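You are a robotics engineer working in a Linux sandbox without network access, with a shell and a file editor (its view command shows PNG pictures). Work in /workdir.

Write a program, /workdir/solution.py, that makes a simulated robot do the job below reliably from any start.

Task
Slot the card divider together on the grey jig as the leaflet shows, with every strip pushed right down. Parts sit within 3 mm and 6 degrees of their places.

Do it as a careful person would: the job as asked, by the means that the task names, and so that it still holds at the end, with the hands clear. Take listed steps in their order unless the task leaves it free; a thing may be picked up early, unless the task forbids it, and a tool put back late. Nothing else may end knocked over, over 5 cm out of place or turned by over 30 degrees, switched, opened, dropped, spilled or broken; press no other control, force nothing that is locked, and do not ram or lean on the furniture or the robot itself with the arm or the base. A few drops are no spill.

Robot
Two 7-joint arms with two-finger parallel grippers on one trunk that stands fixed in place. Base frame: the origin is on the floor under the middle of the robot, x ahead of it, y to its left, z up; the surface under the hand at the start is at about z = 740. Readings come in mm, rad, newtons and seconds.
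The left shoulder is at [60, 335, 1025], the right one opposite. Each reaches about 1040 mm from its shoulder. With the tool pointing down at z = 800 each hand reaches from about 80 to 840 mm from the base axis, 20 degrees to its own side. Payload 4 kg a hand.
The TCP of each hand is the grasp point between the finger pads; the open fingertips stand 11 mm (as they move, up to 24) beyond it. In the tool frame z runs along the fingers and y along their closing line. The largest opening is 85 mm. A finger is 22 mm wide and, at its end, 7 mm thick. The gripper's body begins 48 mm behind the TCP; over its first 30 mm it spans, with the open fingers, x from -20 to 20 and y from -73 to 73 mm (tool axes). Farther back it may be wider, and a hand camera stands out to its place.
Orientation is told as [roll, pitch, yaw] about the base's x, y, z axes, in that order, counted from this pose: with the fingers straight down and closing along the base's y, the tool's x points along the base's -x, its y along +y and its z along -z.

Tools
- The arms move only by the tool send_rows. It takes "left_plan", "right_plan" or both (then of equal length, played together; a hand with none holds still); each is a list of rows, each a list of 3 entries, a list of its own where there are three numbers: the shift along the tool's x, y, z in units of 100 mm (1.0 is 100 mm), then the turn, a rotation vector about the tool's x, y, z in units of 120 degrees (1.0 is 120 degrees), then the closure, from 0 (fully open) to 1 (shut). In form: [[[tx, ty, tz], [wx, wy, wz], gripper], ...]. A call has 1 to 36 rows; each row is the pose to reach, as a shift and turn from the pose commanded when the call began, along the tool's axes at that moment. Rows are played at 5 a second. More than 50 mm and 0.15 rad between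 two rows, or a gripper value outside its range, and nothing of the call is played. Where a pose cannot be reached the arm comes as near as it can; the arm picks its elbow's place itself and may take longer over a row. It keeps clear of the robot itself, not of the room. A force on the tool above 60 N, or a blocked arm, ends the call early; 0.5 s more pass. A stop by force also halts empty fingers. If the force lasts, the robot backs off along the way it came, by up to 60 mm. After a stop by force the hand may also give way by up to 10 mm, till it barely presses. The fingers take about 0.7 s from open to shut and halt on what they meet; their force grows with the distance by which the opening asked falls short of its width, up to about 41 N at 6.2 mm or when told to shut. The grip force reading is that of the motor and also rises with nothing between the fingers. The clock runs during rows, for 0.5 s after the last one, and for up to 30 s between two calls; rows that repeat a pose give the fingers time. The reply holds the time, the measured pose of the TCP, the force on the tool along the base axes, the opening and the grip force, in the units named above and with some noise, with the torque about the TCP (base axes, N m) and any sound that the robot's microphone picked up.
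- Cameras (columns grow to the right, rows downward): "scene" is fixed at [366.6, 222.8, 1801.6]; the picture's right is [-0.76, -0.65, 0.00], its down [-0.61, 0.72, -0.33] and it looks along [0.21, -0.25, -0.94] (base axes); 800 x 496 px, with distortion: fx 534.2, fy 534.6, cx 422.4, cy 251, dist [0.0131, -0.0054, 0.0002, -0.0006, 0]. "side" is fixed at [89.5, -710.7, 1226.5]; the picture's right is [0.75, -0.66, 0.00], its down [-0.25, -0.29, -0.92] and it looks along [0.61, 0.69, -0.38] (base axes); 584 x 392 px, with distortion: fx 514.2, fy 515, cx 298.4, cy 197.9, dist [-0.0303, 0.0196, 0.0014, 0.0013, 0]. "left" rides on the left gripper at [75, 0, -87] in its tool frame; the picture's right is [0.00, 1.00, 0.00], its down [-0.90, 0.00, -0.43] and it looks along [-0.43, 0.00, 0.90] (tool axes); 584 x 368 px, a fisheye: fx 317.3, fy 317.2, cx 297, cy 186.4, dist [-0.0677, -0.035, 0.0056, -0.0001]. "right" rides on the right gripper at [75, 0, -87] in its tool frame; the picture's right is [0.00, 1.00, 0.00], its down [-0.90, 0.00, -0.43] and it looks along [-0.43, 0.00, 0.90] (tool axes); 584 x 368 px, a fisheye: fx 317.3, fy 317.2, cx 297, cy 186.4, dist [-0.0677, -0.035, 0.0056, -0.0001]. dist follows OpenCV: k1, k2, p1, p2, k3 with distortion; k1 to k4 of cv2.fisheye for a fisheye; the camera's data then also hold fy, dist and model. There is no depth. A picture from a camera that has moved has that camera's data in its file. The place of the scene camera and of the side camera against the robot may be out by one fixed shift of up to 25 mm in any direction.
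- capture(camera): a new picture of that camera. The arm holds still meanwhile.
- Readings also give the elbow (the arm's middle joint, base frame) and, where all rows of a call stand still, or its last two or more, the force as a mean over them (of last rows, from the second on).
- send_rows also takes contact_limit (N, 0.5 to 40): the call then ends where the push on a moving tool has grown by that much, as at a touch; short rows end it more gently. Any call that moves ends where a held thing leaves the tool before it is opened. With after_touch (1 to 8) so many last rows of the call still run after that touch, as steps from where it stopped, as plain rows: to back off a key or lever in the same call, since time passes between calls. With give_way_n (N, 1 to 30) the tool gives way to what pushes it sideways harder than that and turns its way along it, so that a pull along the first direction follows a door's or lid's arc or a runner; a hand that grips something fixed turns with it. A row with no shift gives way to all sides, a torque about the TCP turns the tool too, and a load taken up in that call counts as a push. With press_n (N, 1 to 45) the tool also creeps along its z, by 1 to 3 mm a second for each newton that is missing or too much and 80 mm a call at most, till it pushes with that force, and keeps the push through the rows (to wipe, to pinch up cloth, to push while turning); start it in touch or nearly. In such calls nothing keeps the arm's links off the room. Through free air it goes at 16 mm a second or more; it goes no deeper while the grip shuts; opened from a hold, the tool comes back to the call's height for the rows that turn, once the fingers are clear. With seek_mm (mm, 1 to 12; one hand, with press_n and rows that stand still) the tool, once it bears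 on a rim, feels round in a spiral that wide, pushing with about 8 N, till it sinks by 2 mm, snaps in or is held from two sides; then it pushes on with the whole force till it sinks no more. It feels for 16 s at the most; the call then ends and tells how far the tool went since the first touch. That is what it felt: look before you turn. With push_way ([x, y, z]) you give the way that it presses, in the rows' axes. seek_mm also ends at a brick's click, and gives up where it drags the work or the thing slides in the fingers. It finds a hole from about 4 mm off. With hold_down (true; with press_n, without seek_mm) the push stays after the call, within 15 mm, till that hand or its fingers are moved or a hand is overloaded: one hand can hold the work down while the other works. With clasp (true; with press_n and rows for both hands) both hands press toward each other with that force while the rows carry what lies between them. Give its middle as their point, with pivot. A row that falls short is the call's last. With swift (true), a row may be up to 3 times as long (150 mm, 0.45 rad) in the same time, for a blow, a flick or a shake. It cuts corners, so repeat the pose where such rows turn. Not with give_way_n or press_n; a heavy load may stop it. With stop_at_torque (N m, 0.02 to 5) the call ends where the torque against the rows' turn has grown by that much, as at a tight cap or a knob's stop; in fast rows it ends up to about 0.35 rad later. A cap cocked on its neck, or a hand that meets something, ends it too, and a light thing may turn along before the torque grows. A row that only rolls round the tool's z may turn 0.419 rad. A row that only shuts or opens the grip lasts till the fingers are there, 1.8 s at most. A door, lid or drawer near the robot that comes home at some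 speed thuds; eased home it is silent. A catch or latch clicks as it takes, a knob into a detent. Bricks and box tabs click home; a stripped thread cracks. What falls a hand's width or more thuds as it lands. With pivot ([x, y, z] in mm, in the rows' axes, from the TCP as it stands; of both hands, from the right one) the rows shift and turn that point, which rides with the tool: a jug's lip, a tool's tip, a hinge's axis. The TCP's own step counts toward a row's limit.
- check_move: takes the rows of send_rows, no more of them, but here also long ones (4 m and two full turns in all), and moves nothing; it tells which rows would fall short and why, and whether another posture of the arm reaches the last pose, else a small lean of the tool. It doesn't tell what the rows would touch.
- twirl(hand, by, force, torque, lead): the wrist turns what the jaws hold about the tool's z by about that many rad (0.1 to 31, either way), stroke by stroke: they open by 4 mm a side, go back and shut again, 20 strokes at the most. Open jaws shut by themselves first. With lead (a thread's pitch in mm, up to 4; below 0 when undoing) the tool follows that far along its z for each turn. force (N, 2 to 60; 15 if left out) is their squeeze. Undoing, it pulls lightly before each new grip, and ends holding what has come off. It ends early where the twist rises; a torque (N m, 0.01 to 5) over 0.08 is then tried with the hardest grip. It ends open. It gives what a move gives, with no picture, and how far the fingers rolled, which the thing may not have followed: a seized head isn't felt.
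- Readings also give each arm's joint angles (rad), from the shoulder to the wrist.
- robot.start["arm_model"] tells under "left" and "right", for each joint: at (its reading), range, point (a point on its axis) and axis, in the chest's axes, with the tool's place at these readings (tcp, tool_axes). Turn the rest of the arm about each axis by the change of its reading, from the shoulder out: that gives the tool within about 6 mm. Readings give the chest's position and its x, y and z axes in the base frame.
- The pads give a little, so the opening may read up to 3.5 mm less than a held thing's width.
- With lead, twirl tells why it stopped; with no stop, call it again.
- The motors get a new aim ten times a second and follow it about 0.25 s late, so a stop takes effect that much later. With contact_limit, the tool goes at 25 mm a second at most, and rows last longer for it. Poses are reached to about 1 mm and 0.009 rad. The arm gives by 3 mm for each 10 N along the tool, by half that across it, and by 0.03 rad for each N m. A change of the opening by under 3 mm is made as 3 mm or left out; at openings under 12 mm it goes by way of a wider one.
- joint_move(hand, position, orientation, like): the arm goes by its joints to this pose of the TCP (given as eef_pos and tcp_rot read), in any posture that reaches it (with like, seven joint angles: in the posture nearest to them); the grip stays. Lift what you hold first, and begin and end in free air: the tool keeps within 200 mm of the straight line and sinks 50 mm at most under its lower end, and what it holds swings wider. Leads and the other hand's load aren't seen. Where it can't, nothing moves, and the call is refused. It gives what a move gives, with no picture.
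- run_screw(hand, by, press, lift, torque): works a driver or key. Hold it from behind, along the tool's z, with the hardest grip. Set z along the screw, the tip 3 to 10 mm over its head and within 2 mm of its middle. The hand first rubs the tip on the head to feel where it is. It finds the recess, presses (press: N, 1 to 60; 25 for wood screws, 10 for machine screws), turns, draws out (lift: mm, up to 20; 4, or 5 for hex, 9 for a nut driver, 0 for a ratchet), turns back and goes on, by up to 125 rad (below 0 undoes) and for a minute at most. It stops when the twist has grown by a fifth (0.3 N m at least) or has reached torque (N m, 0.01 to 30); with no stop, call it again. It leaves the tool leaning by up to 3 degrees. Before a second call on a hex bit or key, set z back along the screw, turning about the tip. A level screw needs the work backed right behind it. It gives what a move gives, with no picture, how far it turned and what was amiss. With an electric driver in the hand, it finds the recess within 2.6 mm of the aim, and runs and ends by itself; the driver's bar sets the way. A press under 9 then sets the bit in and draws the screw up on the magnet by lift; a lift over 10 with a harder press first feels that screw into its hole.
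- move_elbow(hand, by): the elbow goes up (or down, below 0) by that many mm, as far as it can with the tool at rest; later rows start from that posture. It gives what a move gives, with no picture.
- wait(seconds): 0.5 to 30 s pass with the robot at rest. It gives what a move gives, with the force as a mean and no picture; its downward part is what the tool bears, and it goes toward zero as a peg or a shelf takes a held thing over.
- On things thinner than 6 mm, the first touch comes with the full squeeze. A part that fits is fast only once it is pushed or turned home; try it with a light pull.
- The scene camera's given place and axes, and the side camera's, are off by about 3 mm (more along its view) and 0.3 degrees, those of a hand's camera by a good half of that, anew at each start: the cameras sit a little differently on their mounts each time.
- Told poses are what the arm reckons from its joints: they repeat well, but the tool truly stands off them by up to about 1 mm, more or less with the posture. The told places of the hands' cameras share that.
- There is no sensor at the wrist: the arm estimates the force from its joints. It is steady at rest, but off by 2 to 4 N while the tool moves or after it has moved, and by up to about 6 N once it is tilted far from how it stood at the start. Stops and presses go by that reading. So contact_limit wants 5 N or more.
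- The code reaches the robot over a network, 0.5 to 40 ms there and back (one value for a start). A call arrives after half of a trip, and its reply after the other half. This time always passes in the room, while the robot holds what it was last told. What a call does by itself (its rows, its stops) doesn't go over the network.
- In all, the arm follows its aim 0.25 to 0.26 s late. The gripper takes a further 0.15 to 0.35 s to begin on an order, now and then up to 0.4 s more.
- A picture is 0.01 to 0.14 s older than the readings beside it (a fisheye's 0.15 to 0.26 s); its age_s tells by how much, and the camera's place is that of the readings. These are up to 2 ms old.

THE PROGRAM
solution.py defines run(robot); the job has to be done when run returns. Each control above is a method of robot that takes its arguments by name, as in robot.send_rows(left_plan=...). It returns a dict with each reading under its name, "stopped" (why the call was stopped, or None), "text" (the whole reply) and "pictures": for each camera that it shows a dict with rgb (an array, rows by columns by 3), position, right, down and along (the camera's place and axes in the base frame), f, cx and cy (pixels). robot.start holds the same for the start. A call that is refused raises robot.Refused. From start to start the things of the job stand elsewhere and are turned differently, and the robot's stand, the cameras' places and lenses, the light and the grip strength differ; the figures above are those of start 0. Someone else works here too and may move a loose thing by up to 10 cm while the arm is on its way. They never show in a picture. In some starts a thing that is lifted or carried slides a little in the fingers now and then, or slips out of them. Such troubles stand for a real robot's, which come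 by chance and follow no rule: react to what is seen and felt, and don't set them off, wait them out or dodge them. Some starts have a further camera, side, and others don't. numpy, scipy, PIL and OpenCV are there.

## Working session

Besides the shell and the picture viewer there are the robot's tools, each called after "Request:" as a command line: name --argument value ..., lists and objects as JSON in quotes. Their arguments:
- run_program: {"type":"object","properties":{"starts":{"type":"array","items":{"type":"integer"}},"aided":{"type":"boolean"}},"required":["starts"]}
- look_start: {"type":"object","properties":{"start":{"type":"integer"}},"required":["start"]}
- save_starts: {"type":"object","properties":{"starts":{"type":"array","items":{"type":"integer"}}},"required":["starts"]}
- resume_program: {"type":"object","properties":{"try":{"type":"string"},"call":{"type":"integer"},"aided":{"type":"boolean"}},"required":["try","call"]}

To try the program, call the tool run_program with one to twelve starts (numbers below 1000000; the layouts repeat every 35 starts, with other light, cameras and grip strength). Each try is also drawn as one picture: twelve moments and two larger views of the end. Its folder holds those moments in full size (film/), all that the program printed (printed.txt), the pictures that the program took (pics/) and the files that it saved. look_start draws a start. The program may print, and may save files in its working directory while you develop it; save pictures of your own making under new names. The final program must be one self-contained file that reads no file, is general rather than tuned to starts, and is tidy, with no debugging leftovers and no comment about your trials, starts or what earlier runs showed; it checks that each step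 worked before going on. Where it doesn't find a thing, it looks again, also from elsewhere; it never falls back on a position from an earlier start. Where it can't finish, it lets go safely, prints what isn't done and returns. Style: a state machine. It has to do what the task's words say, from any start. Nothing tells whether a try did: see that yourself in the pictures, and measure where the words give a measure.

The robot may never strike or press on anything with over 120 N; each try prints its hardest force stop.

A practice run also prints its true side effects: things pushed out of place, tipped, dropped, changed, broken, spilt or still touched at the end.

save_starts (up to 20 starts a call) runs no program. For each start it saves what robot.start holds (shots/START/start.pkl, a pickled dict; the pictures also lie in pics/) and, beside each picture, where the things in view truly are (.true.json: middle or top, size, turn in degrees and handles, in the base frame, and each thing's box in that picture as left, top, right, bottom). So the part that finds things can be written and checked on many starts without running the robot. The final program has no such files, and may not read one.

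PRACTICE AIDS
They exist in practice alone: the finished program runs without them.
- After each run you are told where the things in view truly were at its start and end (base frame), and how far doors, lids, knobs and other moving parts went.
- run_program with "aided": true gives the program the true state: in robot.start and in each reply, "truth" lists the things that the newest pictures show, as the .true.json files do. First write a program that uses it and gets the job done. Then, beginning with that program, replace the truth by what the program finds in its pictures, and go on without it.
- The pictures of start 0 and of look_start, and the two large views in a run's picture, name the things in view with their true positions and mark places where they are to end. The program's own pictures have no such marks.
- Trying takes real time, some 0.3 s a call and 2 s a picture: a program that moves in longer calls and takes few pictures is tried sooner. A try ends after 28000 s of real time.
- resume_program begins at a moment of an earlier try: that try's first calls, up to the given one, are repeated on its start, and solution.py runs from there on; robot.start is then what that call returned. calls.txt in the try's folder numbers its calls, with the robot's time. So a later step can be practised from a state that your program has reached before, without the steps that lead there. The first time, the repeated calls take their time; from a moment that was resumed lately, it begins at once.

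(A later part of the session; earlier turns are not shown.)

```bash
cd /workdir; cat src/a_base.py src/c_motion.py
```

```text
"""Slots the card divider together on its jig, in the order that the leaflet shows.

Lengths are in mm and angles in rad. The jig and the stands have their own frames: y along the
long strips, x across them and away from the robot, z up from the table. A strip's frame lies
at its middle: x across its faces, y along it, z toward the edge that belongs on top.
"""
from collections import Counter
from dataclasses import dataclass
from enum import Enum, auto
from functools import partial
from itertools import product

import cv2
import numpy as np
from scipy import ndimage, optimize
from scipy.spatial.transform import Rotation

# ---------------------------------------------------------------- the parts

TABLE_Z = 740.0
PITCH = 38.0
HEIGHT, THICKNESS, SLOT_WIDTH, CHAMFER = 70.0, 3.0, 4.0, (4.0, 6.0)
FLUTE = 7.5
JIG_HALF, JIG_FLOOR = (107.5, 145.0), 20.0
FORK_END, FORK_MOUTH, FORK_WIDTH, FORK_TOP = 107.0, 6.0, 22.0, 43.0
WALL_IN, WALL_OUT, WALL_HALF, WALL_TOP = 128.5, 138.5, 91.0, 46.0
STAND_FLOOR, HOLDER_HALF, HOLDER_MOUTH, HOLDER_TOP = 6.0, (8.5, 11.0), 5.0, 30.0
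GREEN, GREY, RED, WOOD, CARD = range(5)


@dataclass(frozen=True)
class Kind:
    """A kind of strip, with its stand and the way in which it is handled.

    places: its offsets on the jig, in the leaflet's order.
    side, pick_yaw: the hand that takes it, and that hand's yaw against the strip.
    grip_offset: how far from its middle it is held, toward the hand's camera.
    """
    name: str
    length: float
    slots: tuple
    slots_up: bool
    places: tuple
    stand_half: tuple
    holder_y: float
    side: str
    pick_yaw: float
    grip_offset: float

    @property
    def rows(self):
        return PITCH * (np.arange(len(self.places)) - (len(self.places) - 1) / 2)


LONG = Kind("long", 254.0, (-95, -57, -19, 19, 57, 95), True, (76, 38, 0, -38, -76),
            (100.0, 135.0), 75.0, "left", np.pi / 2, 0.0)
SHORT = Kind("short", 208.0, (-76, -38, 0, 38, 76), False, (95, -95, 57, 19, -19, -57),
             (117.5, 112.5), 57.0, "right", -np.pi / 2, 19.0)
KINDS = (LONG, SHORT)

# ---------------------------------------------------------------- the robot

SHOULDER = {"left": np.array([60.0, 335.0, 1025.0]), "right": np.array([60.0, -335.0, 1025.0])}
OUTWARD = {"left": 1, "right": -1}
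WRIST_BACK = 309.0
REACH = (270.0, 720.0)
FULL_OPENING, FINGER_HALF = 85.0, 11.0
CAMERA_IN_TOOL = np.array([75.0, 0.0, -87.0])
CAMERA_LEAN = 0.445
DOWNWARD = np.diag([-1.0, 1.0, -1.0])
X, Y, Z = np.eye(3)


class Trouble(Exception):
    """A step cannot be completed."""


# ---------------------------------------------------------------- geometry

def turn(axis, angle):
    return Rotation.from_rotvec(np.multiply.outer(angle, axis)).as_matrix()


def unit(vector):
    return vector / np.linalg.norm(vector, axis=-1, keepdims=True)


def wrap(angle, period=2 * np.pi):
    return (angle + period / 2) % period - period / 2


def lattice(*ranges):
    """All combinations of the given values, one to a row."""
    return np.stack(np.meshgrid(*ranges, indexing="ij"), -1).reshape(-1, len(ranges)).astype(float)


def tool_axes(yaw, lean=0.0):
    """Fingers down and turned by yaw, then leaning toward the camera's side by lean."""
    return turn(Z, yaw) @ DOWNWARD @ turn(Y, lean)


@dataclass
class Frame:
    """Where a thing is and how it is turned."""
    origin: np.ndarray
    axes: np.ndarray

    @staticmethod
    def level(x, y, z, yaw):
        return Frame(np.array([x, y, z], float), turn(Z, yaw))

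    @property
    def yaw(self):
        return np.arctan2(-self.axes[0, 1], self.axes[1, 1])

    def to_base(self, points):
        return np.asarray(points, float) @ self.axes.T + self.origin

    def to_local(self, points):
        return (np.asarray(points, float) - self.origin) @ self.axes

    def child(self, origin, axes=np.eye(3)):
        return Frame(self.to_base(origin), self.axes @ axes)

    def shifted(self, shift):
        return Frame(self.origin + shift, self.axes)

    def at_height(self, z):
        return Frame(np.array([*self.origin[:2], z]), self.axes)

    def inverse(self):
        return Frame(-self.origin @ self.axes, self.axes.T)

    def __matmul__(self, inner):
        return self.child(inner.origin, inner.axes)

    def near(self, other, distance, angle=np.inf):
        return (np.linalg.norm(self.origin - other.origin) < distance
                and Rotation.from_matrix(self.axes.T @ other.axes).magnitude() < angle)


ORIGIN = Frame(np.zeros(3), np.eye(3))


def tilt_and_heading(axes):
    """A tool's lean from straight down, as a rotation vector, and its yaw from 0 to 2 pi."""
    tilt = unit(np.cross(-Z, axes[:, 2]) + 1e-12) * np.arccos(np.clip(-axes[2, 2], -1, 1))
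    level = turn(tilt, -1.0) @ axes @ DOWNWARD
    return tilt, np.arctan2(level[1, 0], level[0, 0]) % (2 * np.pi)


def way(start, goal, step=45.0, count=1):
    """Tool poses from the start to the goal; the wrist never turns through yaw 0, where its range ends."""
    (tilt, heading), (goal_tilt, goal_heading) = tilt_and_heading(start.axes), tilt_and_heading(goal.axes)
    angle = np.linalg.norm(goal_tilt - tilt) + abs(goal_heading - heading)
    count = int(np.ceil(max(np.linalg.norm(goal.origin - start.origin) / step, angle / 0.14, count)))
    return [Frame(start.origin + share * (goal.origin - start.origin),
                  turn(tilt + share * (goal_tilt - tilt), 1.0) @ tool_axes(heading + share * (goal_heading - heading)))
            for share in np.arange(1, count + 1) / count]


def wrist_offset(side, tool):
    return tool.to_base(-WRIST_BACK * Z) - SHOULDER[side]


def reachable(side, tool):
    return REACH[0] <= np.linalg.norm(wrist_offset(side, tool)) <= REACH[1]


def overreach(side, tool):
    """How far a pose has to come toward the robot, along x, to be within reach."""
    ahead, aside, above = wrist_offset(side, tool)
    return ahead - np.sqrt(max(REACH[1] ** 2 - aside ** 2 - above ** 2, 0))


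# ---------------------------------------------------------------- shapes

def block(frame, xs, ys, zs, material):
    """A box between the given bounds of a frame: its own frame, half sizes and material."""
    bounds = np.array([xs, ys, zs], float)
    return frame.child(bounds.mean(1)), np.ptp(bounds, axis=1) / 2, material


def jig_blocks(jig):
    blocks = [block(jig, (-JIG_HALF[0], JIG_HALF[0]), (-JIG_HALF[1], JIG_HALF[1]), (0, JIG_FLOOR), GREY)]
    for end in (-1, 1):
        blocks.append(block(jig, (-WALL_HALF, WALL_HALF), (end * WALL_IN, end * WALL_OUT), (JIG_FLOOR, WALL_TOP), RED))
        blocks += [block(jig, (row + side * FORK_MOUTH / 2, row + side * FORK_WIDTH / 2),
                         (end * FORK_END, end * WALL_IN), (JIG_FLOOR, FORK_TOP), RED)
                   for row, side in product(LONG.rows, (-1, 1))]
    return blocks


def stand_blocks(kind, stand):
    half_x, half_y = kind.stand_half
    return [block(stand, (-half_x, half_x), (-half_y, half_y), (0, STAND_FLOOR), WOOD)] + [
        block(stand, (row + side * HOLDER_MOUTH / 2, row + side * HOLDER_HALF[0]),
              (y - HOLDER_HALF[1], y + HOLDER_HALF[1]), (STAND_FLOOR, HOLDER_TOP), WOOD)
        for row, side, y in product(kind.rows, (-1, 1), (-kind.holder_y, kind.holder_y))]


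def teeth(kind):
    """The stretches between the slots, along the strip."""
    cuts = [slot + side * SLOT_WIDTH / 2 for slot in kind.slots for side in (-1, 1)]
    return np.reshape([-kind.length / 2, *cuts, kind.length / 2], (-1, 2))


def strip_blocks(kind, strip):
    faces, slotted = (-THICKNESS / 2, THICKNESS / 2), 1 if kind.slots_up else -1
    edge, shoulder = slotted * HEIGHT / 2, slotted * (HEIGHT / 2 - CHAMFER[1] / 2)
    blocks = [block(strip, faces, (-kind.length / 2, kind.length / 2), (0, -edge), CARD)]
    for start, end in teeth(kind):
        blocks += [block(strip, faces, (start, end), (0, shoulder), CARD),
                   block(strip, faces, (start + CHAMFER[0], end - CHAMFER[0]), (shoulder, edge), CARD)]
    return blocks


def place_on_jig(kind, offset):
    if kind is LONG:
        return Frame.level(offset, 0, JIG_FLOOR + HEIGHT / 2, 0)
    return Frame.level(0, offset, JIG_FLOOR + HEIGHT / 2, -np.pi / 2)


def grip_on(kind, strip):
    """The tool's pose for holding an upright strip by its top edge."""
    return strip.child((HEIGHT / 2 - 1) * Z, tool_axes(kind.pick_yaw)).child(kind.grip_offset * X)


def clearance(points, blocks):
    """The distance from each point to the nearest block, or to the table; below 0 inside."""
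    distance = points[..., 2] - TABLE_Z
    for frame, half, _ in blocks:
        excess = np.abs(frame.to_local(points)) - half
        distance = np.minimum(distance, np.linalg.norm(np.maximum(excess, 0), axis=-1) + np.minimum(excess.max(-1), 0))
    return distance


def highest_under(points, blocks, margin):
    """The height of the highest upright block that lies under one of the points or within the margin of it."""
    return max([TABLE_Z] + [frame.origin[2] + half[2] for frame, half, _ in blocks
                            if (np.abs(frame.to_local(points)[..., :2]) < half[:2] + margin).all(-1).any()])


def tip_depth(opening):
    """How far the fingertips stand beyond the TCP; they swing forward as they shut."""
    return np.sqrt(57.5 ** 2 - (opening / 2 - 5.5) ** 2) - 33.0


def gripper_balls(opening):
    """The fingers and their links as balls in the tool frame: rows of x, y, z and radius."""
    pad, tip = opening / 2, tip_depth(opening)
    elbow, knuckle = (pad + 25.7, tip - 51), (55.5 + opening / 13, -64 - opening / 4)
    links = [((pad + 3.7, tip - 3.7), (pad + 3.7, tip - 34), 7.3, 3.7), ((pad + 7, tip - 20), elbow, 7.0, 6.0),
             (elbow, knuckle, 7.0, 7.0), ((pad + 7.7, tip - 44.5), (13.2, -77.5), 13.0, 6.5)]
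    return np.array([(x, side * y, z, radius) for start, end, half, radius in links
                     for y, z in np.linspace(start, end, 7) for x in (-half, 0, half) for side in (-1, 1)])


# ---------------------------------------------------------------- moving

FREE_HEIGHT = TABLE_Z + 175.0
TOUCH = 8.0
MAX_ROWS = 36


class Hand:
    """One arm. `aim` is the pose that was last commanded and `tool` the one that was last measured."""

    def __init__(self, robot, side):
        self.robot, self.side = robot, side
        self.opening, self.camera_shift = FULL_OPENING, np.zeros(3)
        self.read(robot.start)
        self.aim = self.tool

    def read(self, reply):
        axes = Rotation.from_euler("xyz", reply[self.side + "_tcp_rot"]).as_matrix() @ DOWNWARD
        self.tool = Frame(np.array(reply[self.side + "_eef_pos"], float), axes)
        self.width = reply[self.side + "_grip_width"]

    @property
    def holding(self):
        return self.opening == 0 and 1.5 < self.width < 6.0

    def plan(self, poses):
        steps = [self.aim.inverse() @ pose for pose in poses]
        return {self.side + "_plan": [[(step.origin / 100).tolist(),
                                       (Rotation.from_matrix(step.axes).as_rotvec() / np.radians(120)).tolist(),
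                                       1 - self.opening / FULL_OPENING] for step in steps]}

    def arrive(self, reply, goal):
        """Books the end of a call; tells whether it ran to its last row."""
        self.read(reply)
        whole = not reply["stopped"] and f"{self.side} hand out of reach" not in reply["text"]
        self.aim = goal if whole else self.tool
        return whole

    def move(self, *goals, step=45.0, rest=0, **options):
        """Goes straight from goal to goal; tells whether it got to the last one."""
        poses = [pose for start, goal in zip((self.aim, *goals), goals) for pose in way(start, goal, step)]
        poses += poses[-1:] * rest
        return all(self.arrive(self.robot.send_rows(**self.plan(part), **options), part[-1])
                   for part in (poses[first:first + MAX_ROWS] for first in range(0, len(poses), MAX_ROWS)))

    def feel(self, goal, force=TOUCH):
        """Goes slowly toward the goal and stops at a touch; tells whether the way was free."""
        return self.move(goal, step=5.0, contact_limit=force)

    def grip(self, opening):
        self.opening = opening
        self.move(self.aim, rest=4)

    def travel(self, goal, opening=None):
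        """Goes to the goal over the top of everything on the table."""
        raised = [pose.at_height(max(pose.origin[2], FREE_HEIGHT)) for pose in (self.aim, goal)]
        if self.aim.origin[2] < FREE_HEIGHT - 1:
            self.move(self.within_reach(raised[0]))
        self.opening = self.opening if opening is None else opening
        return self.move(self.within_reach(raised[1]), goal, rest=1)

    def within_reach(self, pose):
        """The pose, drawn level toward the shoulder as far as need be."""
        offset = wrist_offset(self.side, pose)
        excess = np.linalg.norm(offset[:2]) - np.sqrt(max(REACH[1] ** 2 - offset[2] ** 2, 0))
        return pose.shifted(-max(excess, 0) * unit(offset * [1, 1, 0]))

    def settle(self, goal):
        """Steps on till the measured pose is the wanted one."""
        for _ in range(3):
            if not self.tool.near(goal, 0.4, 0.004):
                self.move(goal @ self.tool.inverse() @ self.aim, step=10.0, rest=1)

    def unwind(self, goal):
        """Goes to the goal by the joints, into the posture in which the arm works best."""
        reply = self.robot.joint_move(hand=self.side, position=goal.origin.tolist(),
                                      orientation=Rotation.from_matrix(goal.axes @ DOWNWARD).as_euler("xyz").tolist(),
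                                      like=[0.1, 0.5, -0.4, 1.4, 0.2, 1.3, -0.5 * OUTWARD[self.side]])
        self.arrive(reply, goal)
        self.move(goal, rest=1)

    def park(self):
        goal = Frame(np.array([420.0, 470.0 * OUTWARD[self.side], 1000.0]), tool_axes(np.pi))
        if not self.aim.near(goal, 5.0):
            self.travel(goal)

    def look(self):
        return View(self.robot.capture(camera=self.side)["pictures"][self.side], self)

    def look_down(self, point, yaw, height=305.0, offset=(0, 0)):
        """A view down from this height above the table, as near as the arm gets; with an offset, a slanted one."""
        offset = np.array([*offset, 0.0])
        slant = turn(np.cross(Z, offset), 1 / height)
        camera = Frame(np.array([*point[:2], TABLE_Z + height]) + offset, slant @ tool_axes(yaw, CAMERA_LEAN))
        self.travel(self.within_reach(camera.child(-CAMERA_IN_TOOL)), FULL_OPENING)
        return self.look()


def move_together(hands, goals, step=45.0, **options):
    """Moves both hands in step, each straight to its goal."""
    count = min(max(len(way(hand.aim, goal, step)) for hand, goal in zip(hands, goals)), MAX_ROWS)
    plans = {}
    for hand, goal in zip(hands, goals):
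        plans.update(hand.plan(way(hand.aim, goal, np.inf, count)))
    reply = hands[0].robot.send_rows(**plans, **options)
    return all([hand.arrive(reply, goal) for hand, goal in zip(hands, goals)])
```

```bash
cd /workdir; cat src/e_job.py
```

```text
# ---------------------------------------------------------------- the job

CARRY_CLEARANCE = 28.0
SEATED = 2.5
CLASP = 20.0


class Fixture:
    """The jig or a stand, with the strips that are in it. `home` is where it belongs."""

    def __init__(self, name, body, front, side):
        self.name, self.body, self.front, self.side = name, body, front, side
        self.frame = self.home = None
        self.strips = []

    def blocks(self, frame=None):
        frame = frame or self.frame
        return self.body(frame) + [block for kind, place in self.strips for block in strip_blocks(kind, frame @ place)]


class State(Enum):
    SURVEY = auto()
    CALIBRATE = auto()
    DRAW_JIG_NEAR = auto()
    NEXT_STRIP = auto()
    PICK = auto()
    CARRY = auto()
    INSERT = auto()
    PRESS = auto()
    SET_DOWN = auto()
    SEARCH = auto()
    PUT_BACK = auto()
    DONE = auto()


class Job:
    """The state machine: each state is a method that returns the next state."""

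    def __init__(self, robot):
        self.robot = robot
        self.hands = {side: Hand(robot, side) for side in SHOULDER}
        self.jig = Fixture("jig", jig_blocks, JIG_HALF[0], "left")
        self.stands = {kind: Fixture(f"stand of the {kind.name} strips", partial(stand_blocks, kind),
                                     kind.stand_half[0], kind.side) for kind in KINDS}
        for kind, stand in self.stands.items():
            stand.strips = [(kind, Frame.level(row, 0, STAND_FLOOR + HEIGHT / 2, 0)) for row in kind.rows]
        self.fixtures = [*self.stands.values(), self.jig]
        self.to_do = [(kind, place_on_jig(kind, offset)) for kind in KINDS for offset in kind.places]
        self.workplace = self.strip = self.hold = None
        self.visits = Counter()

    def run(self, state=State.SURVEY):
        while state is not State.DONE:
            self.visits[state] += 1
            if self.visits[state] > 12:
                raise Trouble(f"the step {state.name} keeps failing")
            state = getattr(self, state.name.lower())()

    # What the strip that is next in the leaflet's order needs.

    @property
    def kind(self):
        return self.to_do[0][0]

    @property
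    def place(self):
        return self.jig.frame @ self.to_do[0][1]

    @property
    def hand(self):
        return self.hands[self.kind.side]

    def use(self, side):
        """The hand of that side, once the other one is out of its way."""
        self.hands["right" if side == "left" else "left"].park()
        return self.hands[side]

    # Looking at the jig and the stands.

    def blocks(self, without=None):
        return [block for fixture in self.fixtures if fixture is not without and fixture.frame for block in fixture.blocks()]

    def fit(self, fixture, view, guess, search=0.0):
        """The fixture's frame as the view shows it, or None."""
        is_jig = fixture is self.jig
        frame, agreement = locate(view, fixture.blocks, self.blocks(fixture), guess, search, red_tops=is_jig)
        return frame if agreement > (0.28 if is_jig else 0.42) else None

    def find(self, fixture, hand, guess):
        """Searches for a fixture from above the guess, and then from all around it."""
        for shift in [(0, 0), (-60, 120), (-60, -120), (-160, 0), (120, 0)]:
            around = guess.shifted([*shift, 0])
            frame = self.fit(fixture, hand.look_down(around.origin, np.pi, 400.0), around, 200.0)
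            if frame:
                return frame.at_height(TABLE_Z)
        raise Trouble(f"the {fixture.name} is not to be seen")

    def observe(self, fixture, hand, yaw=np.pi, point=np.zeros(3)):
        """Brings the fixture's frame up to date, and returns the view. A stand belongs where someone has put it."""
        for _ in range(3):
            view = hand.look_down(fixture.frame.to_base(point), fixture.frame.yaw + yaw)
            frame = self.fit(fixture, view, fixture.frame)
            if frame:
                fixture.frame = frame.at_height(TABLE_Z)
                return view
            found = self.find(fixture, hand, fixture.frame)
            if fixture is not self.jig and not found.near(fixture.frame, 40.0):
                fixture.home = Frame(fixture.home.origin + found.origin - fixture.frame.origin, found.axes)
            fixture.frame = found
        raise Trouble(f"the {fixture.name} does not look as it should")

    # Getting ready.

    def survey(self):
        for side, hand in self.hands.items():
            hand.unwind(Frame(np.array([600.0, 300.0 * OUTWARD[side], 1020.0]), tool_axes(np.pi, CAMERA_LEAN)))
        for stand in self.stands.values():
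            stand.frame = self.find(stand, self.hands[stand.side], Frame.level(680, 320 * OUTWARD[stand.side], TABLE_Z, 0))
        return State.CALIBRATE

    def calibrate(self):
        """Each camera sees its stand from two opposite yaws: half of the difference is the camera's own error."""
        for kind, stand in self.stands.items():
            hand, frames = self.use(kind.side), []
            for yaw in (-kind.pick_yaw, kind.pick_yaw):
                frames.append(self.fit(stand, hand.look_down(stand.frame.to_base(-50 * X), stand.frame.yaw + yaw), stand.frame))
            if not all(frames):
                return State.SURVEY
            middle = Frame((frames[0].origin + frames[1].origin) / 2, frames[1].axes)
            stand.frame = stand.home = middle.at_height(TABLE_Z)
            error = frames[1].origin - middle.origin + (middle.origin[2] - TABLE_Z) * Z
            hand.camera_shift = hand.camera_shift - error @ hand.tool.axes
        between = np.mean([stand.frame.origin for stand in self.stands.values()], axis=0)
        self.jig.side = "left" if between[1] > 0 else "right"
        hand = self.use(self.jig.side)
        self.jig.frame = self.jig.home = self.find(self.jig, hand, Frame.level(*between, 0))
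        self.observe(self.jig, hand)
        front_row = self.stands[LONG].frame.to_base(LONG.rows[0] * X)[0] - self.stand_overreach(LONG)
        pulls = [overreach(kind.side, grip_on(kind, self.jig.frame @ place).at_height(FREE_HEIGHT + 20)) + 15
                 for kind, place in self.to_do]
        self.workplace = self.jig.frame.shifted(-max(*pulls, self.jig.frame.to_base(max(LONG.places) * X)[0] - front_row) * X)
        return State.DRAW_JIG_NEAR

    def stand_overreach(self, kind):
        last = self.stands[kind].frame @ Frame.level(kind.rows[-1], 0, STAND_FLOOR + HEIGHT / 2, 0)
        return max(overreach(kind.side, grip_on(kind, last).at_height(FREE_HEIGHT)), 0)

    def slide_jig(self, goal):
        """Clasps the jig's walls between the two hands, and slides it sideways and then ahead or back to the goal."""
        jig, hands = self.jig, [self.hands[side] for side in sorted(SHOULDER, key=lambda side: side != self.jig.side)]

        def poses(frame, gap, rise=0.0):
            return [frame.child([-70, OUTWARD[hand.side] * (WALL_OUT + FINGER_HALF + gap), WALL_TOP - 12 + tip_depth(0) + rise],
                                tool_axes(-OUTWARD[hand.side] * np.pi / 2)) for hand in hands]

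        for hand in hands:
            hand.park()
        for hand, pose in zip(hands, poses(jig.frame, 5, 60)):
            hand.travel(pose, 0)
        if move_together(hands, poses(jig.frame, 5), step=5.0, contact_limit=12.0):
            move_together(hands, poses(jig.frame, -CLASP), step=5.0)
            lag = 6 * np.sign(goal.origin[0] - jig.frame.origin[0]) * X
            for stop in (goal.shifted((jig.frame.origin[0] - goal.origin[0]) * X), goal.shifted(lag)):
                if not move_together(hands, poses(stop, -CLASP), step=10.0):
                    break
            shift = np.mean([hand.tool.origin - pose.origin for hand, pose in zip(hands, poses(goal, 0))], axis=0)
            jig.frame = goal.shifted(shift - lag / 2).at_height(TABLE_Z)
            move_together(hands, poses(jig.frame, 5), step=10.0)
        move_together(hands, [hand.aim.shifted(70 * Z) for hand in hands], step=25.0)

    def draw_jig_near(self):
        """Brings the jig within reach, and far enough forward for the long strips to pass the rows behind them."""
        self.slide_jig(self.workplace)
        return State.NEXT_STRIP

    # Slotting the strips in.

    def next_strip(self):
        """Looks at the jig, and at the strip in the front row of its stand."""
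        if not self.to_do:
            return State.PUT_BACK
        kind, hand, stand = self.kind, self.use(self.kind.side), self.stands[self.kind]
        self.observe(self.jig, hand, kind.pick_yaw + self.to_do[0][1].yaw)
        if not self.jig.frame.near(self.workplace, 15.0, 0.1):
            return State.DRAW_JIG_NEAR
        row = stand.strips[0][1]
        view = self.observe(stand, hand, kind.pick_yaw, row.origin - 50 * X)
        del stand.strips[0]
        self.strip, agreement = slide_to_fit(view, kind, stand.frame @ row, self.blocks())
        return State.PICK if agreement > 0.4 else State.SEARCH

    def pick(self):
        """Takes the upright strip by its top edge; a stand with rows out of reach is drawn nearer by it."""
        kind, hand, stand = self.kind, self.hand, self.stands[self.kind]
        grip = grip_on(kind, self.strip)
        if hand.travel(grip.shifted(38 * Z), 22.0) and hand.feel(grip):
            hand.grip(0)
        if not hand.holding:
            hand.grip(22.0)
            return State.SEARCH
        in_hand = grip.inverse() @ self.strip
        self.hold = Hold(hand.look(), hand.tool, in_hand.shifted((grip.origin - hand.tool.origin) @ grip.axes * [1, 0, 1]))
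        pull = self.stand_overreach(kind)
        if pull > 5 and abs(stand.frame.to_local(self.strip.origin)[0]) < stand.front:
            hand.move(grip.shifted(-pull * X), step=10.0)
            stand.frame = stand.frame.shifted((hand.tool.origin[0] - grip.origin[0]) * X)
        return State.CARRY

    def carry_to(self, place):
        """Carries the held strip to above a place, on the robot's side of the things; tells whether it is still held."""
        hand, in_hand, blocks = self.hand, self.hold.strip, self.blocks()
        start, goal = hand.aim, place @ in_hand.inverse()
        inner, outer = sorted((start, goal), key=lambda pose: pose.origin[0])
        corner = Frame(np.array([inner.origin[0], *outer.origin[1:]]), outer.axes)
        underside = in_hand.to_base(lattice([0], np.linspace(-0.5, 0.5, 21) * self.kind.length, [-HEIGHT / 2]))
        goals = []
        for leg in ((start, corner), (corner, goal)):
            points = np.array([pose.to_base(underside) for pose in [leg[0], *way(*(end.at_height(0) for end in leg), 10.0)][1:]])
            height = highest_under(points, blocks, 12.0) + CARRY_CLEARANCE - points[..., 2].min()
            goals += [end.at_height(height) for end in leg]
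        hand.move(*goals, rest=1)
        return hand.holding

    def carry(self):
        if not self.carry_to(self.place):
            return State.SEARCH
        return State.INSERT if self.hold.update(self.hand.look(), self.hand.tool) else State.SET_DOWN

    def insert(self):
        """Lowers the strip into its place; where it lands on a rim, it is tried a little to each side."""
        hand, tries = self.hand, self.visits[State.INSERT] - 1
        across, along = [(0, 0), (0, 1.3), (0, -1.3), (1.3, 0), (-1.3, 0)][tries % 5]
        seat = self.place.child([across, along, 0]) @ self.hold.strip.inverse()
        above = seat.shifted((5 + (WALL_TOP - JIG_FLOOR if self.kind is LONG else HEIGHT)) * Z)
        hand.move(above, step=15.0, rest=1)
        hand.settle(above)
        if hand.holding:
            hand.feel(hand.aim.shifted(seat.origin - above.origin - 8 * Z))
        if not hand.holding or hand.tool.origin[2] < seat.origin[2] + SEATED:
            return State.PRESS
        if not self.hold.update(hand.look(), hand.tool):
            return State.SET_DOWN
        if (hand.tool @ self.hold.strip).origin[2] < self.place.origin[2] + SEATED:
            return State.PRESS
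        return State.SET_DOWN if tries % 5 == 4 else State.CARRY

    def press(self):
        """Lets go and pushes the strip right down with the fingertips, which also tells its height."""
        hand = self.hand
        top = grip_on(self.kind, self.place).shifted((tip_depth(0) + 1) * Z)
        hand.grip(14.0)
        hand.move(hand.aim.shifted(max(top.origin[2] + 12 - hand.aim.origin[2], 36) * Z), step=20.0)
        hand.grip(0)
        hand.move(top.at_height(hand.aim.origin[2]))
        touched = not hand.feel(top.shifted(-8 * Z))
        if not touched or abs(hand.tool.origin[2] - top.origin[2]) > SEATED + 1:
            return State.SEARCH
        self.jig.strips.append(self.to_do.pop(0))
        self.visits.clear()
        return State.NEXT_STRIP

    def set_down(self):
        raise Trouble("set_down")

    def search(self):
        hand = self.hand
        point = hand.tool.origin
        self.observe(self.stands[self.kind], hand)
        self.observe(self.jig, hand)
        views = [hand.look_down(point, np.pi, 330.0, offset) for offset in [(0, 0), (-110, -100), (-110, 100), (110, 100), (110, -100)]]
        raise Trouble("search")

    # Tidying up.

    def put_back(self):
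        """Moves the stands and the jig back, till the pictures show each of them at its home."""
        for fixture in self.fixtures:
            self.observe(fixture, self.use(fixture.side))
            if fixture is self.jig and not fixture.frame.near(fixture.home, 10.0, 0.1):
                self.slide_jig(fixture.home)
                return State.PUT_BACK
            if fixture.home.origin[0] - fixture.frame.origin[0] > 10:
                self.push_home(fixture)
                return State.PUT_BACK
        for hand in self.hands.values():
            hand.park()
        return State.DONE

    def push_home(self, stand):
        """Pushes a stand by its front edge, with the open fingertips."""
        hand = self.hands[stand.side]
        contact = Frame(np.array([-stand.front - FINGER_HALF, 0, 2.5 + tip_depth(FULL_OPENING)]), tool_axes(np.pi))
        before = stand.frame @ contact.shifted(-12 * X)
        if hand.travel(before.shifted(35 * Z), FULL_OPENING) and hand.feel(before):
            hand.feel(stand.home @ contact, 15.0)
            stand.frame = stand.home.shifted(hand.tool.origin - stand.home.to_base(contact.origin)).at_height(TABLE_Z)
            hand.move(hand.aim.shifted(-15 * X))


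def run(robot):
    job = Job(robot)
    try:
        job.run()
    except (Trouble, robot.Refused) as trouble:
        print(f"Stopped, with {len(job.to_do)} strips not in place: {trouble}")
```

```bash
cd /workdir; cat src/b_sight.py src/d_stray.py
```

```text
# ---------------------------------------------------------------- seeing

TINTS = np.array([0.0, 0.4, 1.6, 0.85, 0.9])


class View:
    """A picture of a hand's camera, with the camera's place."""

    def __init__(self, picture, hand):
        self.position = np.array(picture["position"], float) + hand.tool.axes @ hand.camera_shift
        self.axes = Rotation.from_matrix(np.array([picture[k] for k in ("right", "down", "along")]).T).as_matrix()
        self.focal = np.array([picture["f"], picture["fy"]])
        self.centre = np.array([picture["cx"], picture["cy"]])
        self.lens = np.r_[np.array(picture["dist"])[::-1], 1.0]
        self.rgb = cv2.GaussianBlur(picture["rgb"].astype(np.float32), (0, 0), 0.6) + 6
        self.shape = self.rgb.shape[:2]
        red, green, blue = np.moveaxis(self.rgb, -1, 0)
        self.grey = self.rgb.mean(-1)
        self.light = np.log(self.grey)
        self.red = np.clip((np.log(red / green) - 0.3) / 0.25, 0, 1)
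        self.tan = np.clip((np.log(red / blue) - 0.08) / 0.32, 0, 1) * (1 - self.red)
        self.tint = np.interp(np.log(red / green), (-0.2, 0.0, 0.25, 0.65), (-0.2, 0.4, 1.0, 1.6))
        self.lit_red = np.maximum(red - 1.25 * green, 0)
        self.lit_red /= np.percentile(self.lit_red[self.red > 0.9], 80) if (self.red > 0.9).any() else 255
        self.rays = self.pixel_rays()
        self.free = self.free_of_gripper(hand.tool, hand.width)

    def project(self, points):
        seen = (points - self.position) @ self.axes
        radius = np.hypot(seen[..., 0], seen[..., 1]) + 1e-9
        angle = np.minimum(np.arctan2(radius, seen[..., 2]), 1.3)
        return seen[..., :2] * (angle * np.polyval(self.lens, angle ** 2) / radius)[..., None] * self.focal + self.centre

    def pixel_offsets(self):
        return (np.moveaxis(np.indices(self.shape)[::-1], 0, -1) - self.centre) / self.focal + 1e-9

    def pixel_rays(self):
        offsets, angles = self.pixel_offsets(), np.linspace(0, 1.3, 200)
        angle = np.interp(np.linalg.norm(offsets, axis=-1), angles * np.polyval(self.lens, angles ** 2), angles)[..., None]
        return np.concatenate([unit(offsets) * np.sin(angle), np.cos(angle)], -1) @ self.axes.T

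    def free_of_gripper(self, tool, opening):
        """1 where the picture shows the room, 0 on the gripper and beyond the lens's circle."""
        free = (np.linalg.norm(self.pixel_offsets(), axis=-1) < 0.9).astype(np.float32)
        free[-14:] = 0
        balls = gripper_balls(opening)
        centres = tool.to_base(balls[:, :3])
        sizes = self.focal[0] * (balls[:, 3] + 4.5) / np.linalg.norm(centres - self.position, axis=1)
        for pixel, size in zip(self.project(centres), sizes):
            cv2.circle(free, (int(pixel[0]), int(pixel[1])), int(size), 0, -1)
        return free

    def sample(self, image, points, outside=0.0):
        pixels = self.project(points)
        return ndimage.map_coordinates(image, [pixels[..., 1], pixels[..., 0]], order=1, cval=outside)

    def render(self, blocks):
        """What the picture would show of the blocks and the table: distance, material and face of each pixel."""
        rays = self.rays
        distance = (TABLE_Z - self.position[2]) / np.minimum(rays[..., 2], -1e-3)
        material, face = np.full(self.shape, GREEN), np.zeros(self.shape, int)
        for frame, half, stuff in blocks:
            outline = self.project(frame.to_base(lattice(*[np.linspace(-h, h, 2 + int(h / 15)) for h in half])))
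            low, high = np.maximum(outline.min(0) - 2, 0).astype(int), np.maximum(outline.max(0) + 3, 0).astype(int)
            window = np.s_[low[1]:high[1], low[0]:high[0]]
            local, start = rays[window] @ frame.axes + 1e-12, frame.to_local(self.position)
            entries, exits = ((side * np.sign(local) * half - start) / local for side in (-1, 1))
            entry = entries.max(-1)
            hit = (entry < exits.min(-1)) & (entry > 0) & (entry < distance[window])
            distance[window][hit], material[window][hit] = entry[hit], stuff
            face[window][hit] = entries.argmax(-1)[hit] + 1
        return distance, material, face

    def visible(self, points, distance, slack=3.0):
        """Whether nothing of a rendering, nor the gripper, hides the points."""
        return ((self.sample(distance, points) + slack > np.linalg.norm(points - self.position, axis=-1))
                & (self.sample(self.free, points) > 0.99))


def relief(image, valid, blur):
    """How each valid pixel stands out from the valid ones around it."""
    around = cv2.GaussianBlur(image * valid, (0, 0), blur) / (cv2.GaussianBlur(valid, (0, 0), blur) + 1e-6)
    return (image - around) * valid


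class Pattern:
    """What a view should show of a thing. `behind` holds each pixel's distance to the other things."""

    def __init__(self, view, blocks, behind, red_tops=False):
        distance, material, face = view.render(blocks)
        hidden = (behind < distance) | (red_tops & (material == CARD))
        self.view, self.image = view, view.lit_red if red_tops else view.tint
        self.valid = view.free * ~ndimage.binary_dilation(hidden, iterations=2)
        self.expected = ((material == RED) & (face == 3) if red_tops else TINTS[material]).astype(np.float32)
        self.distance, self.covered = distance, material != GREEN

    def pick(self, wanted, anchors, count):
        """Some of the wanted pixels, and their places at the distance of the nearest anchor pixel."""
        chosen = np.random.default_rng(0).permutation(np.flatnonzero(wanted))[:count]
        nearest = ndimage.distance_transform_edt(~anchors, return_distances=False, return_indices=True)
        distance = self.distance[tuple(nearest)].reshape(-1, 1)[chosen]
        return chosen, self.view.position + self.view.rays.reshape(-1, 3)[chosen] * distance

    def areas(self):
        """Points on and around the thing, and a score for how well their tints match."""
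        chosen, points = self.pick(ndimage.maximum_filter(self.covered, 51) * self.valid, self.covered, 800)
        expected = cv2.GaussianBlur(self.expected, (0, 0), 4).ravel()[chosen]
        image = np.where(self.view.free, cv2.GaussianBlur(self.image, (0, 0), 4), np.nan)
        return points, lambda moved: -np.nan_to_num(np.abs(self.view.sample(image, moved, np.nan) - expected), nan=0.2).sum(-1)

    def outlines(self, blur):
        """Points along the thing's outlines, and a score for how well their contrasts match."""
        weights = relief(self.expected, self.valid, blur)
        chosen, points = self.pick(np.abs(weights) > 0.03, weights > 0.03, int(400 + 3000 / blur))
        image = relief(self.image, self.view.free, blur)
        return points, lambda moved: self.view.sample(image, moved) @ weights.ravel()[chosen]

    def agreement(self):
        """The correlation between the expected and the seen outlines; 0 if bare table shows in the thing's place."""
        tint, valid = cv2.GaussianBlur(self.view.tint, (0, 0), 2), self.valid > 0
        inside, around = tint[valid & ndimage.binary_erosion(self.covered, iterations=3)], tint[valid & ~self.covered]
        if around.size and (inside < np.percentile(around, 20) + 0.17).sum() > 0.04 * inside.size + 300:
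            return 0.0
        expected, seen = (relief(image, self.valid, 3.0) for image in (self.expected, self.image))
        near = np.abs(expected) > 0.03
        return expected[near] @ seen[near] / (np.linalg.norm(expected[near]) * np.linalg.norm(seen[near]) + 1e-9)


def best_fit(frame, points, score, spans, steps):
    """Shifts the frame along its x, y and z and turns it to where its points score best."""
    points, heading = points - frame.origin, turn(Z, -frame.yaw)
    best, spans, steps = np.zeros(4), np.array(spans, float), np.array(steps, float)
    for _ in range(4):
        tries = best + lattice(*[step * np.arange(-count, count + 1) for step, count in zip(steps, np.round(spans / steps))])
        scores = [score(points @ turn(Z, -part[:, 3]) + (frame.origin + part[:, :3] @ heading)[:, None])
                  for part in np.array_split(tries, 1 + len(tries) // 500)]
        best, steps = tries[np.concatenate(scores).argmax()], steps / 2
        spans = steps * (spans > 0)
    return Frame(frame.origin + best[:3] @ heading, turn(Z, best[3]) @ frame.axes)


def locate(view, shape, others, frame, search=0.0, red_tops=False):
    """Fits a thing that is about at the frame, or up to `search` away; returns its frame and its agreement."""
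    behind = view.render(others)[0]
    for spans, steps in [((search, search, 0, 0.45), (16, 16, 1, 0.15)), ((48, 48, 0, 0.1), (8, 8, 1, 0.1))] if search else []:
        frame = best_fit(frame, *Pattern(view, shape(frame), behind).areas(), spans, steps)
    for blur, spans, steps in [(3.0, (9, 9, 0, 0.06), (3, 3, 1, 0.03)), (2.0, (3, 3, 4, 0.016), (1.5, 1.5, 4, 0.008))]:
        frame = best_fit(frame, *Pattern(view, shape(frame), behind).outlines(blur), spans, steps)
    frame = best_fit(frame, *Pattern(view, shape(frame), behind, red_tops).outlines(1.3), (1, 1, 2, 0.006), (0.5, 0.5, 2, 0.003))
    return frame, Pattern(view, shape(frame), behind).agreement()


def slide_to_fit(view, kind, strip, others):
    """Fits an upright strip along its own length; returns its frame and its agreement."""
    behind = view.render(others)[0]
    for blur, span, step in [(3.0, 18, 2), (1.5, 2, 0.5)]:
        strip = best_fit(strip, *Pattern(view, strip_blocks(kind, strip), behind).outlines(blur), (0, span, 0, 0), (1, step, 1, 1))
    return strip, Pattern(view, strip_blocks(kind, strip), behind).agreement()


def flutes(view, points, across):
    """The corrugation of a cut edge, sampled each half mm: its wave, and how clearly it shows.

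    The two halves of the edge turn light and dark in turn, half a period apart.
    """
    halves = np.stack([view.sample(view.grey, points + side * across) + 1 for side in (0.65, -0.65)])
    halves = halves / ndimage.uniform_filter1d(halves, int(2 * FLUTE), axis=-1) - 1
    turning = halves * np.exp(1j * np.pi * np.arange(halves.shape[-1]) / FLUTE)
    one, other = ndimage.uniform_filter1d(turning, int(4 * FLUTE), axis=-1)
    opposed = -(one * other.conj()).real
    return halves[0] - halves[1], np.sign(opposed) * np.sqrt(np.abs(opposed))


class Hold:
    """How a strip sits in the fingers, told from the corrugation that the hand's camera sees on its top edge."""

    ALONG = np.arange(-70, 90, 0.5)
    SHOWN = ((ALONG > -54) & (ALONG < -24)) | ((ALONG > 25) & (ALONG < 80))

    def __init__(self, view, tool, strip):
        self.first = self.strip = strip
        self.top = self.first.to_base([0, 0, HEIGHT / 2])[2]
        self.wave = unit(self.read(view, tool)[self.SHOWN])

    def read(self, view, tool):
        offset, slope = lattice(np.arange(-3, 3.1, 0.1), np.arange(-0.012, 0.013, 0.002)).T[..., None]
        lines = np.stack(np.broadcast_arrays(self.ALONG, offset + slope * self.ALONG, self.top), -1)
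        waves, strengths = flutes(view, tool.to_base(lines), tool.axes[:, 1])
        best = strengths[:, self.SHOWN].sum(-1).argmax()
        self.line = offset[best, 0], slope[best, 0]
        return waves[best]

    def update(self, view, tool):
        """Finds out how the strip has slid, sunk and tilted; tells whether the view bears that out."""
        wave, camera, along = self.read(view, tool), tool.to_local(view.position), self.ALONG[self.SHOWN]

        def match(motions):
            slide, sink, tilt = motions.T[..., None]
            x, z = slide + along * np.cos(tilt), self.top + sink - along * np.sin(tilt)
            seen = camera[0] + (x - camera[0]) * (self.top - camera[2]) / (z - camera[2])
            return unit(np.interp(seen, self.ALONG, wave) + 1e-9) @ self.wave - 0.01 * np.abs(slide[:, 0])

        ranges = np.arange(-4.5, 4.6, 0.9), np.arange(-16, 23, 0.8), np.arange(-0.3, 0.31, 0.012)
        matches = match(lattice(*ranges)).reshape([len(values) for values in ranges])
        peaks = np.where(matches == ndimage.maximum_filter(matches, 3), matches, -1).ravel()
        fits = [optimize.minimize(lambda motion: -match(motion[None] * [1, 1, 0.01])[0], start * [1, 1, 100], method="Powell")
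                for start in lattice(*ranges)[np.argsort(-peaks)[:12]]]
        best = min(fits, key=lambda fit: fit.fun)
        slide, self.sink, self.tilt = best.x * [1, 1, 0.01]
        pivot, tilted = self.top * Z, turn(Y, self.tilt)
        self.strip = Frame(pivot + [slide, 0, self.sink] + tilted @ (self.first.origin - pivot), tilted @ self.first.axes)
        self.match = -best.fun
        return self.match > 0.8


# ---------------------------------------------------------------- finding a strip that has fallen

class Evidence:
    """What a view shows beyond the known things, projected onto the table, which is taken as the complex plane.

    area: above 0 where a stray face explains the picture better than the known things do.
    edges: the unexplained edges, with twice their direction as the phase.
    cover: the height of the known thing that each line of sight meets.
    """

    SIZE = 720

    def __init__(self, view, blocks, middle):
        self.corner = middle[:2] - self.SIZE / 2
        self.camera = (view.position - [*self.corner, TABLE_Z]).astype(np.float32)
        floor = lattice(*[np.arange(self.SIZE)] * 2, [0]) + [*self.corner, TABLE_Z]
        pixels = view.project(floor).reshape(self.SIZE, self.SIZE, 2).astype(np.float32)

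        def flat(image):
            return cv2.remap(image.astype(np.float32), pixels, None, cv2.INTER_LINEAR)

        distance, material, face = view.render(blocks)
        steps = sum(ndimage.morphological_gradient(image, 2) > 0 for image in (material, face))
        expected = flat((steps > 0) | (ndimage.morphological_gradient(distance, 2) > 8))
        free, tan = cv2.erode(flat(view.free), np.ones((5, 5))), flat(view.tan)
        colour = cv2.GaussianBlur(np.log(flat(view.rgb) + 12), (0, 0), 0.8)
        slopes = ((1j * (np.gradient(colour, axis=0) + 1j * np.gradient(colour, axis=1))) ** 2).mean(-1)
        edges = slopes / (np.abs(slopes) + 0.035 ** 2)
        rough = cv2.GaussianBlur(np.abs(edges) ** 2, (0, 0), 1.5)
        strange = cv2.erode(flat(~np.isin(material, (WOOD, CARD))), np.ones((5, 5)))
        missing = cv2.GaussianBlur(expected, (0, 0), 1.0) * np.clip(1 - 3 * rough, 0, 1)
        self.area = free * (tan * np.maximum(strange, 1.5 * missing) - 1.5 * (1 - cv2.dilate(tan, np.ones((3, 3)))) - 0.6 * rough * (1 - strange))
        self.edges = free * edges * cv2.dilate(tan, np.ones((5, 5))) * (1 - 0.85 * cv2.dilate(expected, np.ones((5, 5))))
        self.cover = cv2.erode(flat(view.position[2] + distance * view.rays[..., 2] - TABLE_Z), np.ones((3, 3))).ravel()

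    def blur(self, width):
        """Sets how wide, in mm, the evidence is spread out for scoring."""
        area = cv2.GaussianBlur(self.area, (0, 0), width)
        edges = ndimage.gaussian_filter(self.edges.astype(np.complex64), width) * np.sqrt(width)
        self.spread = area.astype(np.float32).ravel(), edges.astype(np.complex64).ravel()

    def look_up(self, points):
        """For points given from the map's corner: their cells, whether they are in sight, and the rays to them."""
        rays = points - self.camera
        rays /= -rays[..., 2:]
        row, column = (np.clip(self.camera[k] + 0.5 + rays[..., k] * self.camera[2], 0, self.SIZE - 1).astype(np.int32) for k in (0, 1))
        cells = row * self.SIZE + column
        return cells, points[..., 2] > self.cover[cells] - 3, rays

    def score(self, faces, normals, outlines, directions):
        cells, seen, rays = self.look_up(faces)
        area = (self.spread[0][cells] * seen).mean(-1) * np.abs((rays[:, len(rays[0]) // 2] * normals).sum(-1))
        cells, seen, rays = self.look_up(outlines)
        along = directions[..., :2] + rays[..., :2] * directions[..., 2:]
        along = along[..., 0] + 1j * along[..., 1]
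        return area + 1.5 * ((self.spread[1][cells] * (along ** 2).conj()).real / (np.abs(along) + 0.1) * seen).mean(-1)


def strip_samples(kind):
    """Points on a strip's face, and points on its outline with the outline's direction there."""
    slotted, middles, half = 1 if kind.slots_up else -1, teeth(kind).mean(1), kind.length / 2
    faces = lattice([0], np.add.outer(middles, (-8, 8)).ravel(), (-26, -9, 9, 26))
    lengthwise = lattice([0], np.add.outer(middles, (-8, 8)).ravel(), (-HEIGHT / 2, HEIGHT / 2))
    across = np.r_[lattice([0], (-half, half), (-27, -9, 9, 27)), lattice([0], kind.slots, (8 * slotted, 23 * slotted))]
    return faces, np.r_[lengthwise, across], np.repeat([Y, Z], (len(lengthwise), len(across)), axis=0)


def find_stray(kind, views, blocks, middle):
    """The pose of a strip that the views show about the middle, besides the known blocks, and its score.

    Many random poses climb side by side while the evidence is sharpened, and the worse ones drop out.
    """
    evidence = [Evidence(view, blocks, middle) for view in views]
    samples = [part.astype(np.float32) for part in strip_samples(kind)]
    corner, random = np.array([*evidence[0].corner, TABLE_Z]), np.random.default_rng(0)

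    def scores(origins, axes):
        faces, outlines, directions = (part @ axes.transpose(0, 2, 1).astype(np.float32) for part in samples)
        shift = (origins - corner)[:, None].astype(np.float32)
        faces, outlines = faces + shift, outlines + shift
        sunk = np.maximum(-outlines[..., 2], 0).mean(-1)
        return np.mean([each.score(faces, axes[..., 0], outlines, directions) for each in evidence], axis=0) - 0.02 * sunk

    count = 60000
    origins = np.c_[middle[:2] + random.uniform(-140, 140, (count, 2)), np.zeros(count)]
    angles = np.c_[random.uniform(-np.pi, np.pi, count), random.normal(0, 0.15, count),
                   np.pi / 2 * random.integers(-1, 2, count) + random.normal(0, 0.35, count)]
    axes = Rotation.from_euler("ZXY", angles).as_matrix()
    origins[:, 2] = TABLE_Z + np.abs(axes[:, 2]) @ [1.5, kind.length / 2, HEIGHT / 2] + np.minimum(random.exponential(25, count), 92)
    for width, keep, brood, rounds in [(9, 500, 10, 5), (6, 250, 14, 6), (4, 100, 24, 8), (2.5, 30, 40, 10), (1.5, 8, 80, 10)]:
        for each in evidence:
            each.blur(width)
        if len(origins) < count:
            origins = np.tile(origins, (2, 1))
            axes = np.r_[axes, axes @ turn(Y, np.pi)]
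        best = np.concatenate([scores(origins[k:k + 4000], axes[k:k + 4000]) for k in range(0, len(origins), 4000)])
        kept = np.argsort(-best)[:keep]
        origins, axes, best = origins[kept], axes[kept], best[kept]
        for _ in range(rounds):
            size = width * random.uniform(0.1, 1.6, (keep * brood, 1))
            moved = np.repeat(origins, brood, 0) + size * random.normal(size=(keep * brood, 3))
            turned = np.repeat(axes, brood, 0) @ Rotation.from_rotvec(size * random.normal(size=(keep * brood, 3)) / [90, 35, 90]).as_matrix()
            tried = scores(moved, turned)
            top = tried.reshape(keep, brood).argmax(1) + brood * np.arange(keep)
            better = tried[top] > best
            origins[better], axes[better], best[better] = moved[top[better]], turned[top[better]], tried[top[better]]
    return Frame(origins[best.argmax()], axes[best.argmax()]), best.max()
```

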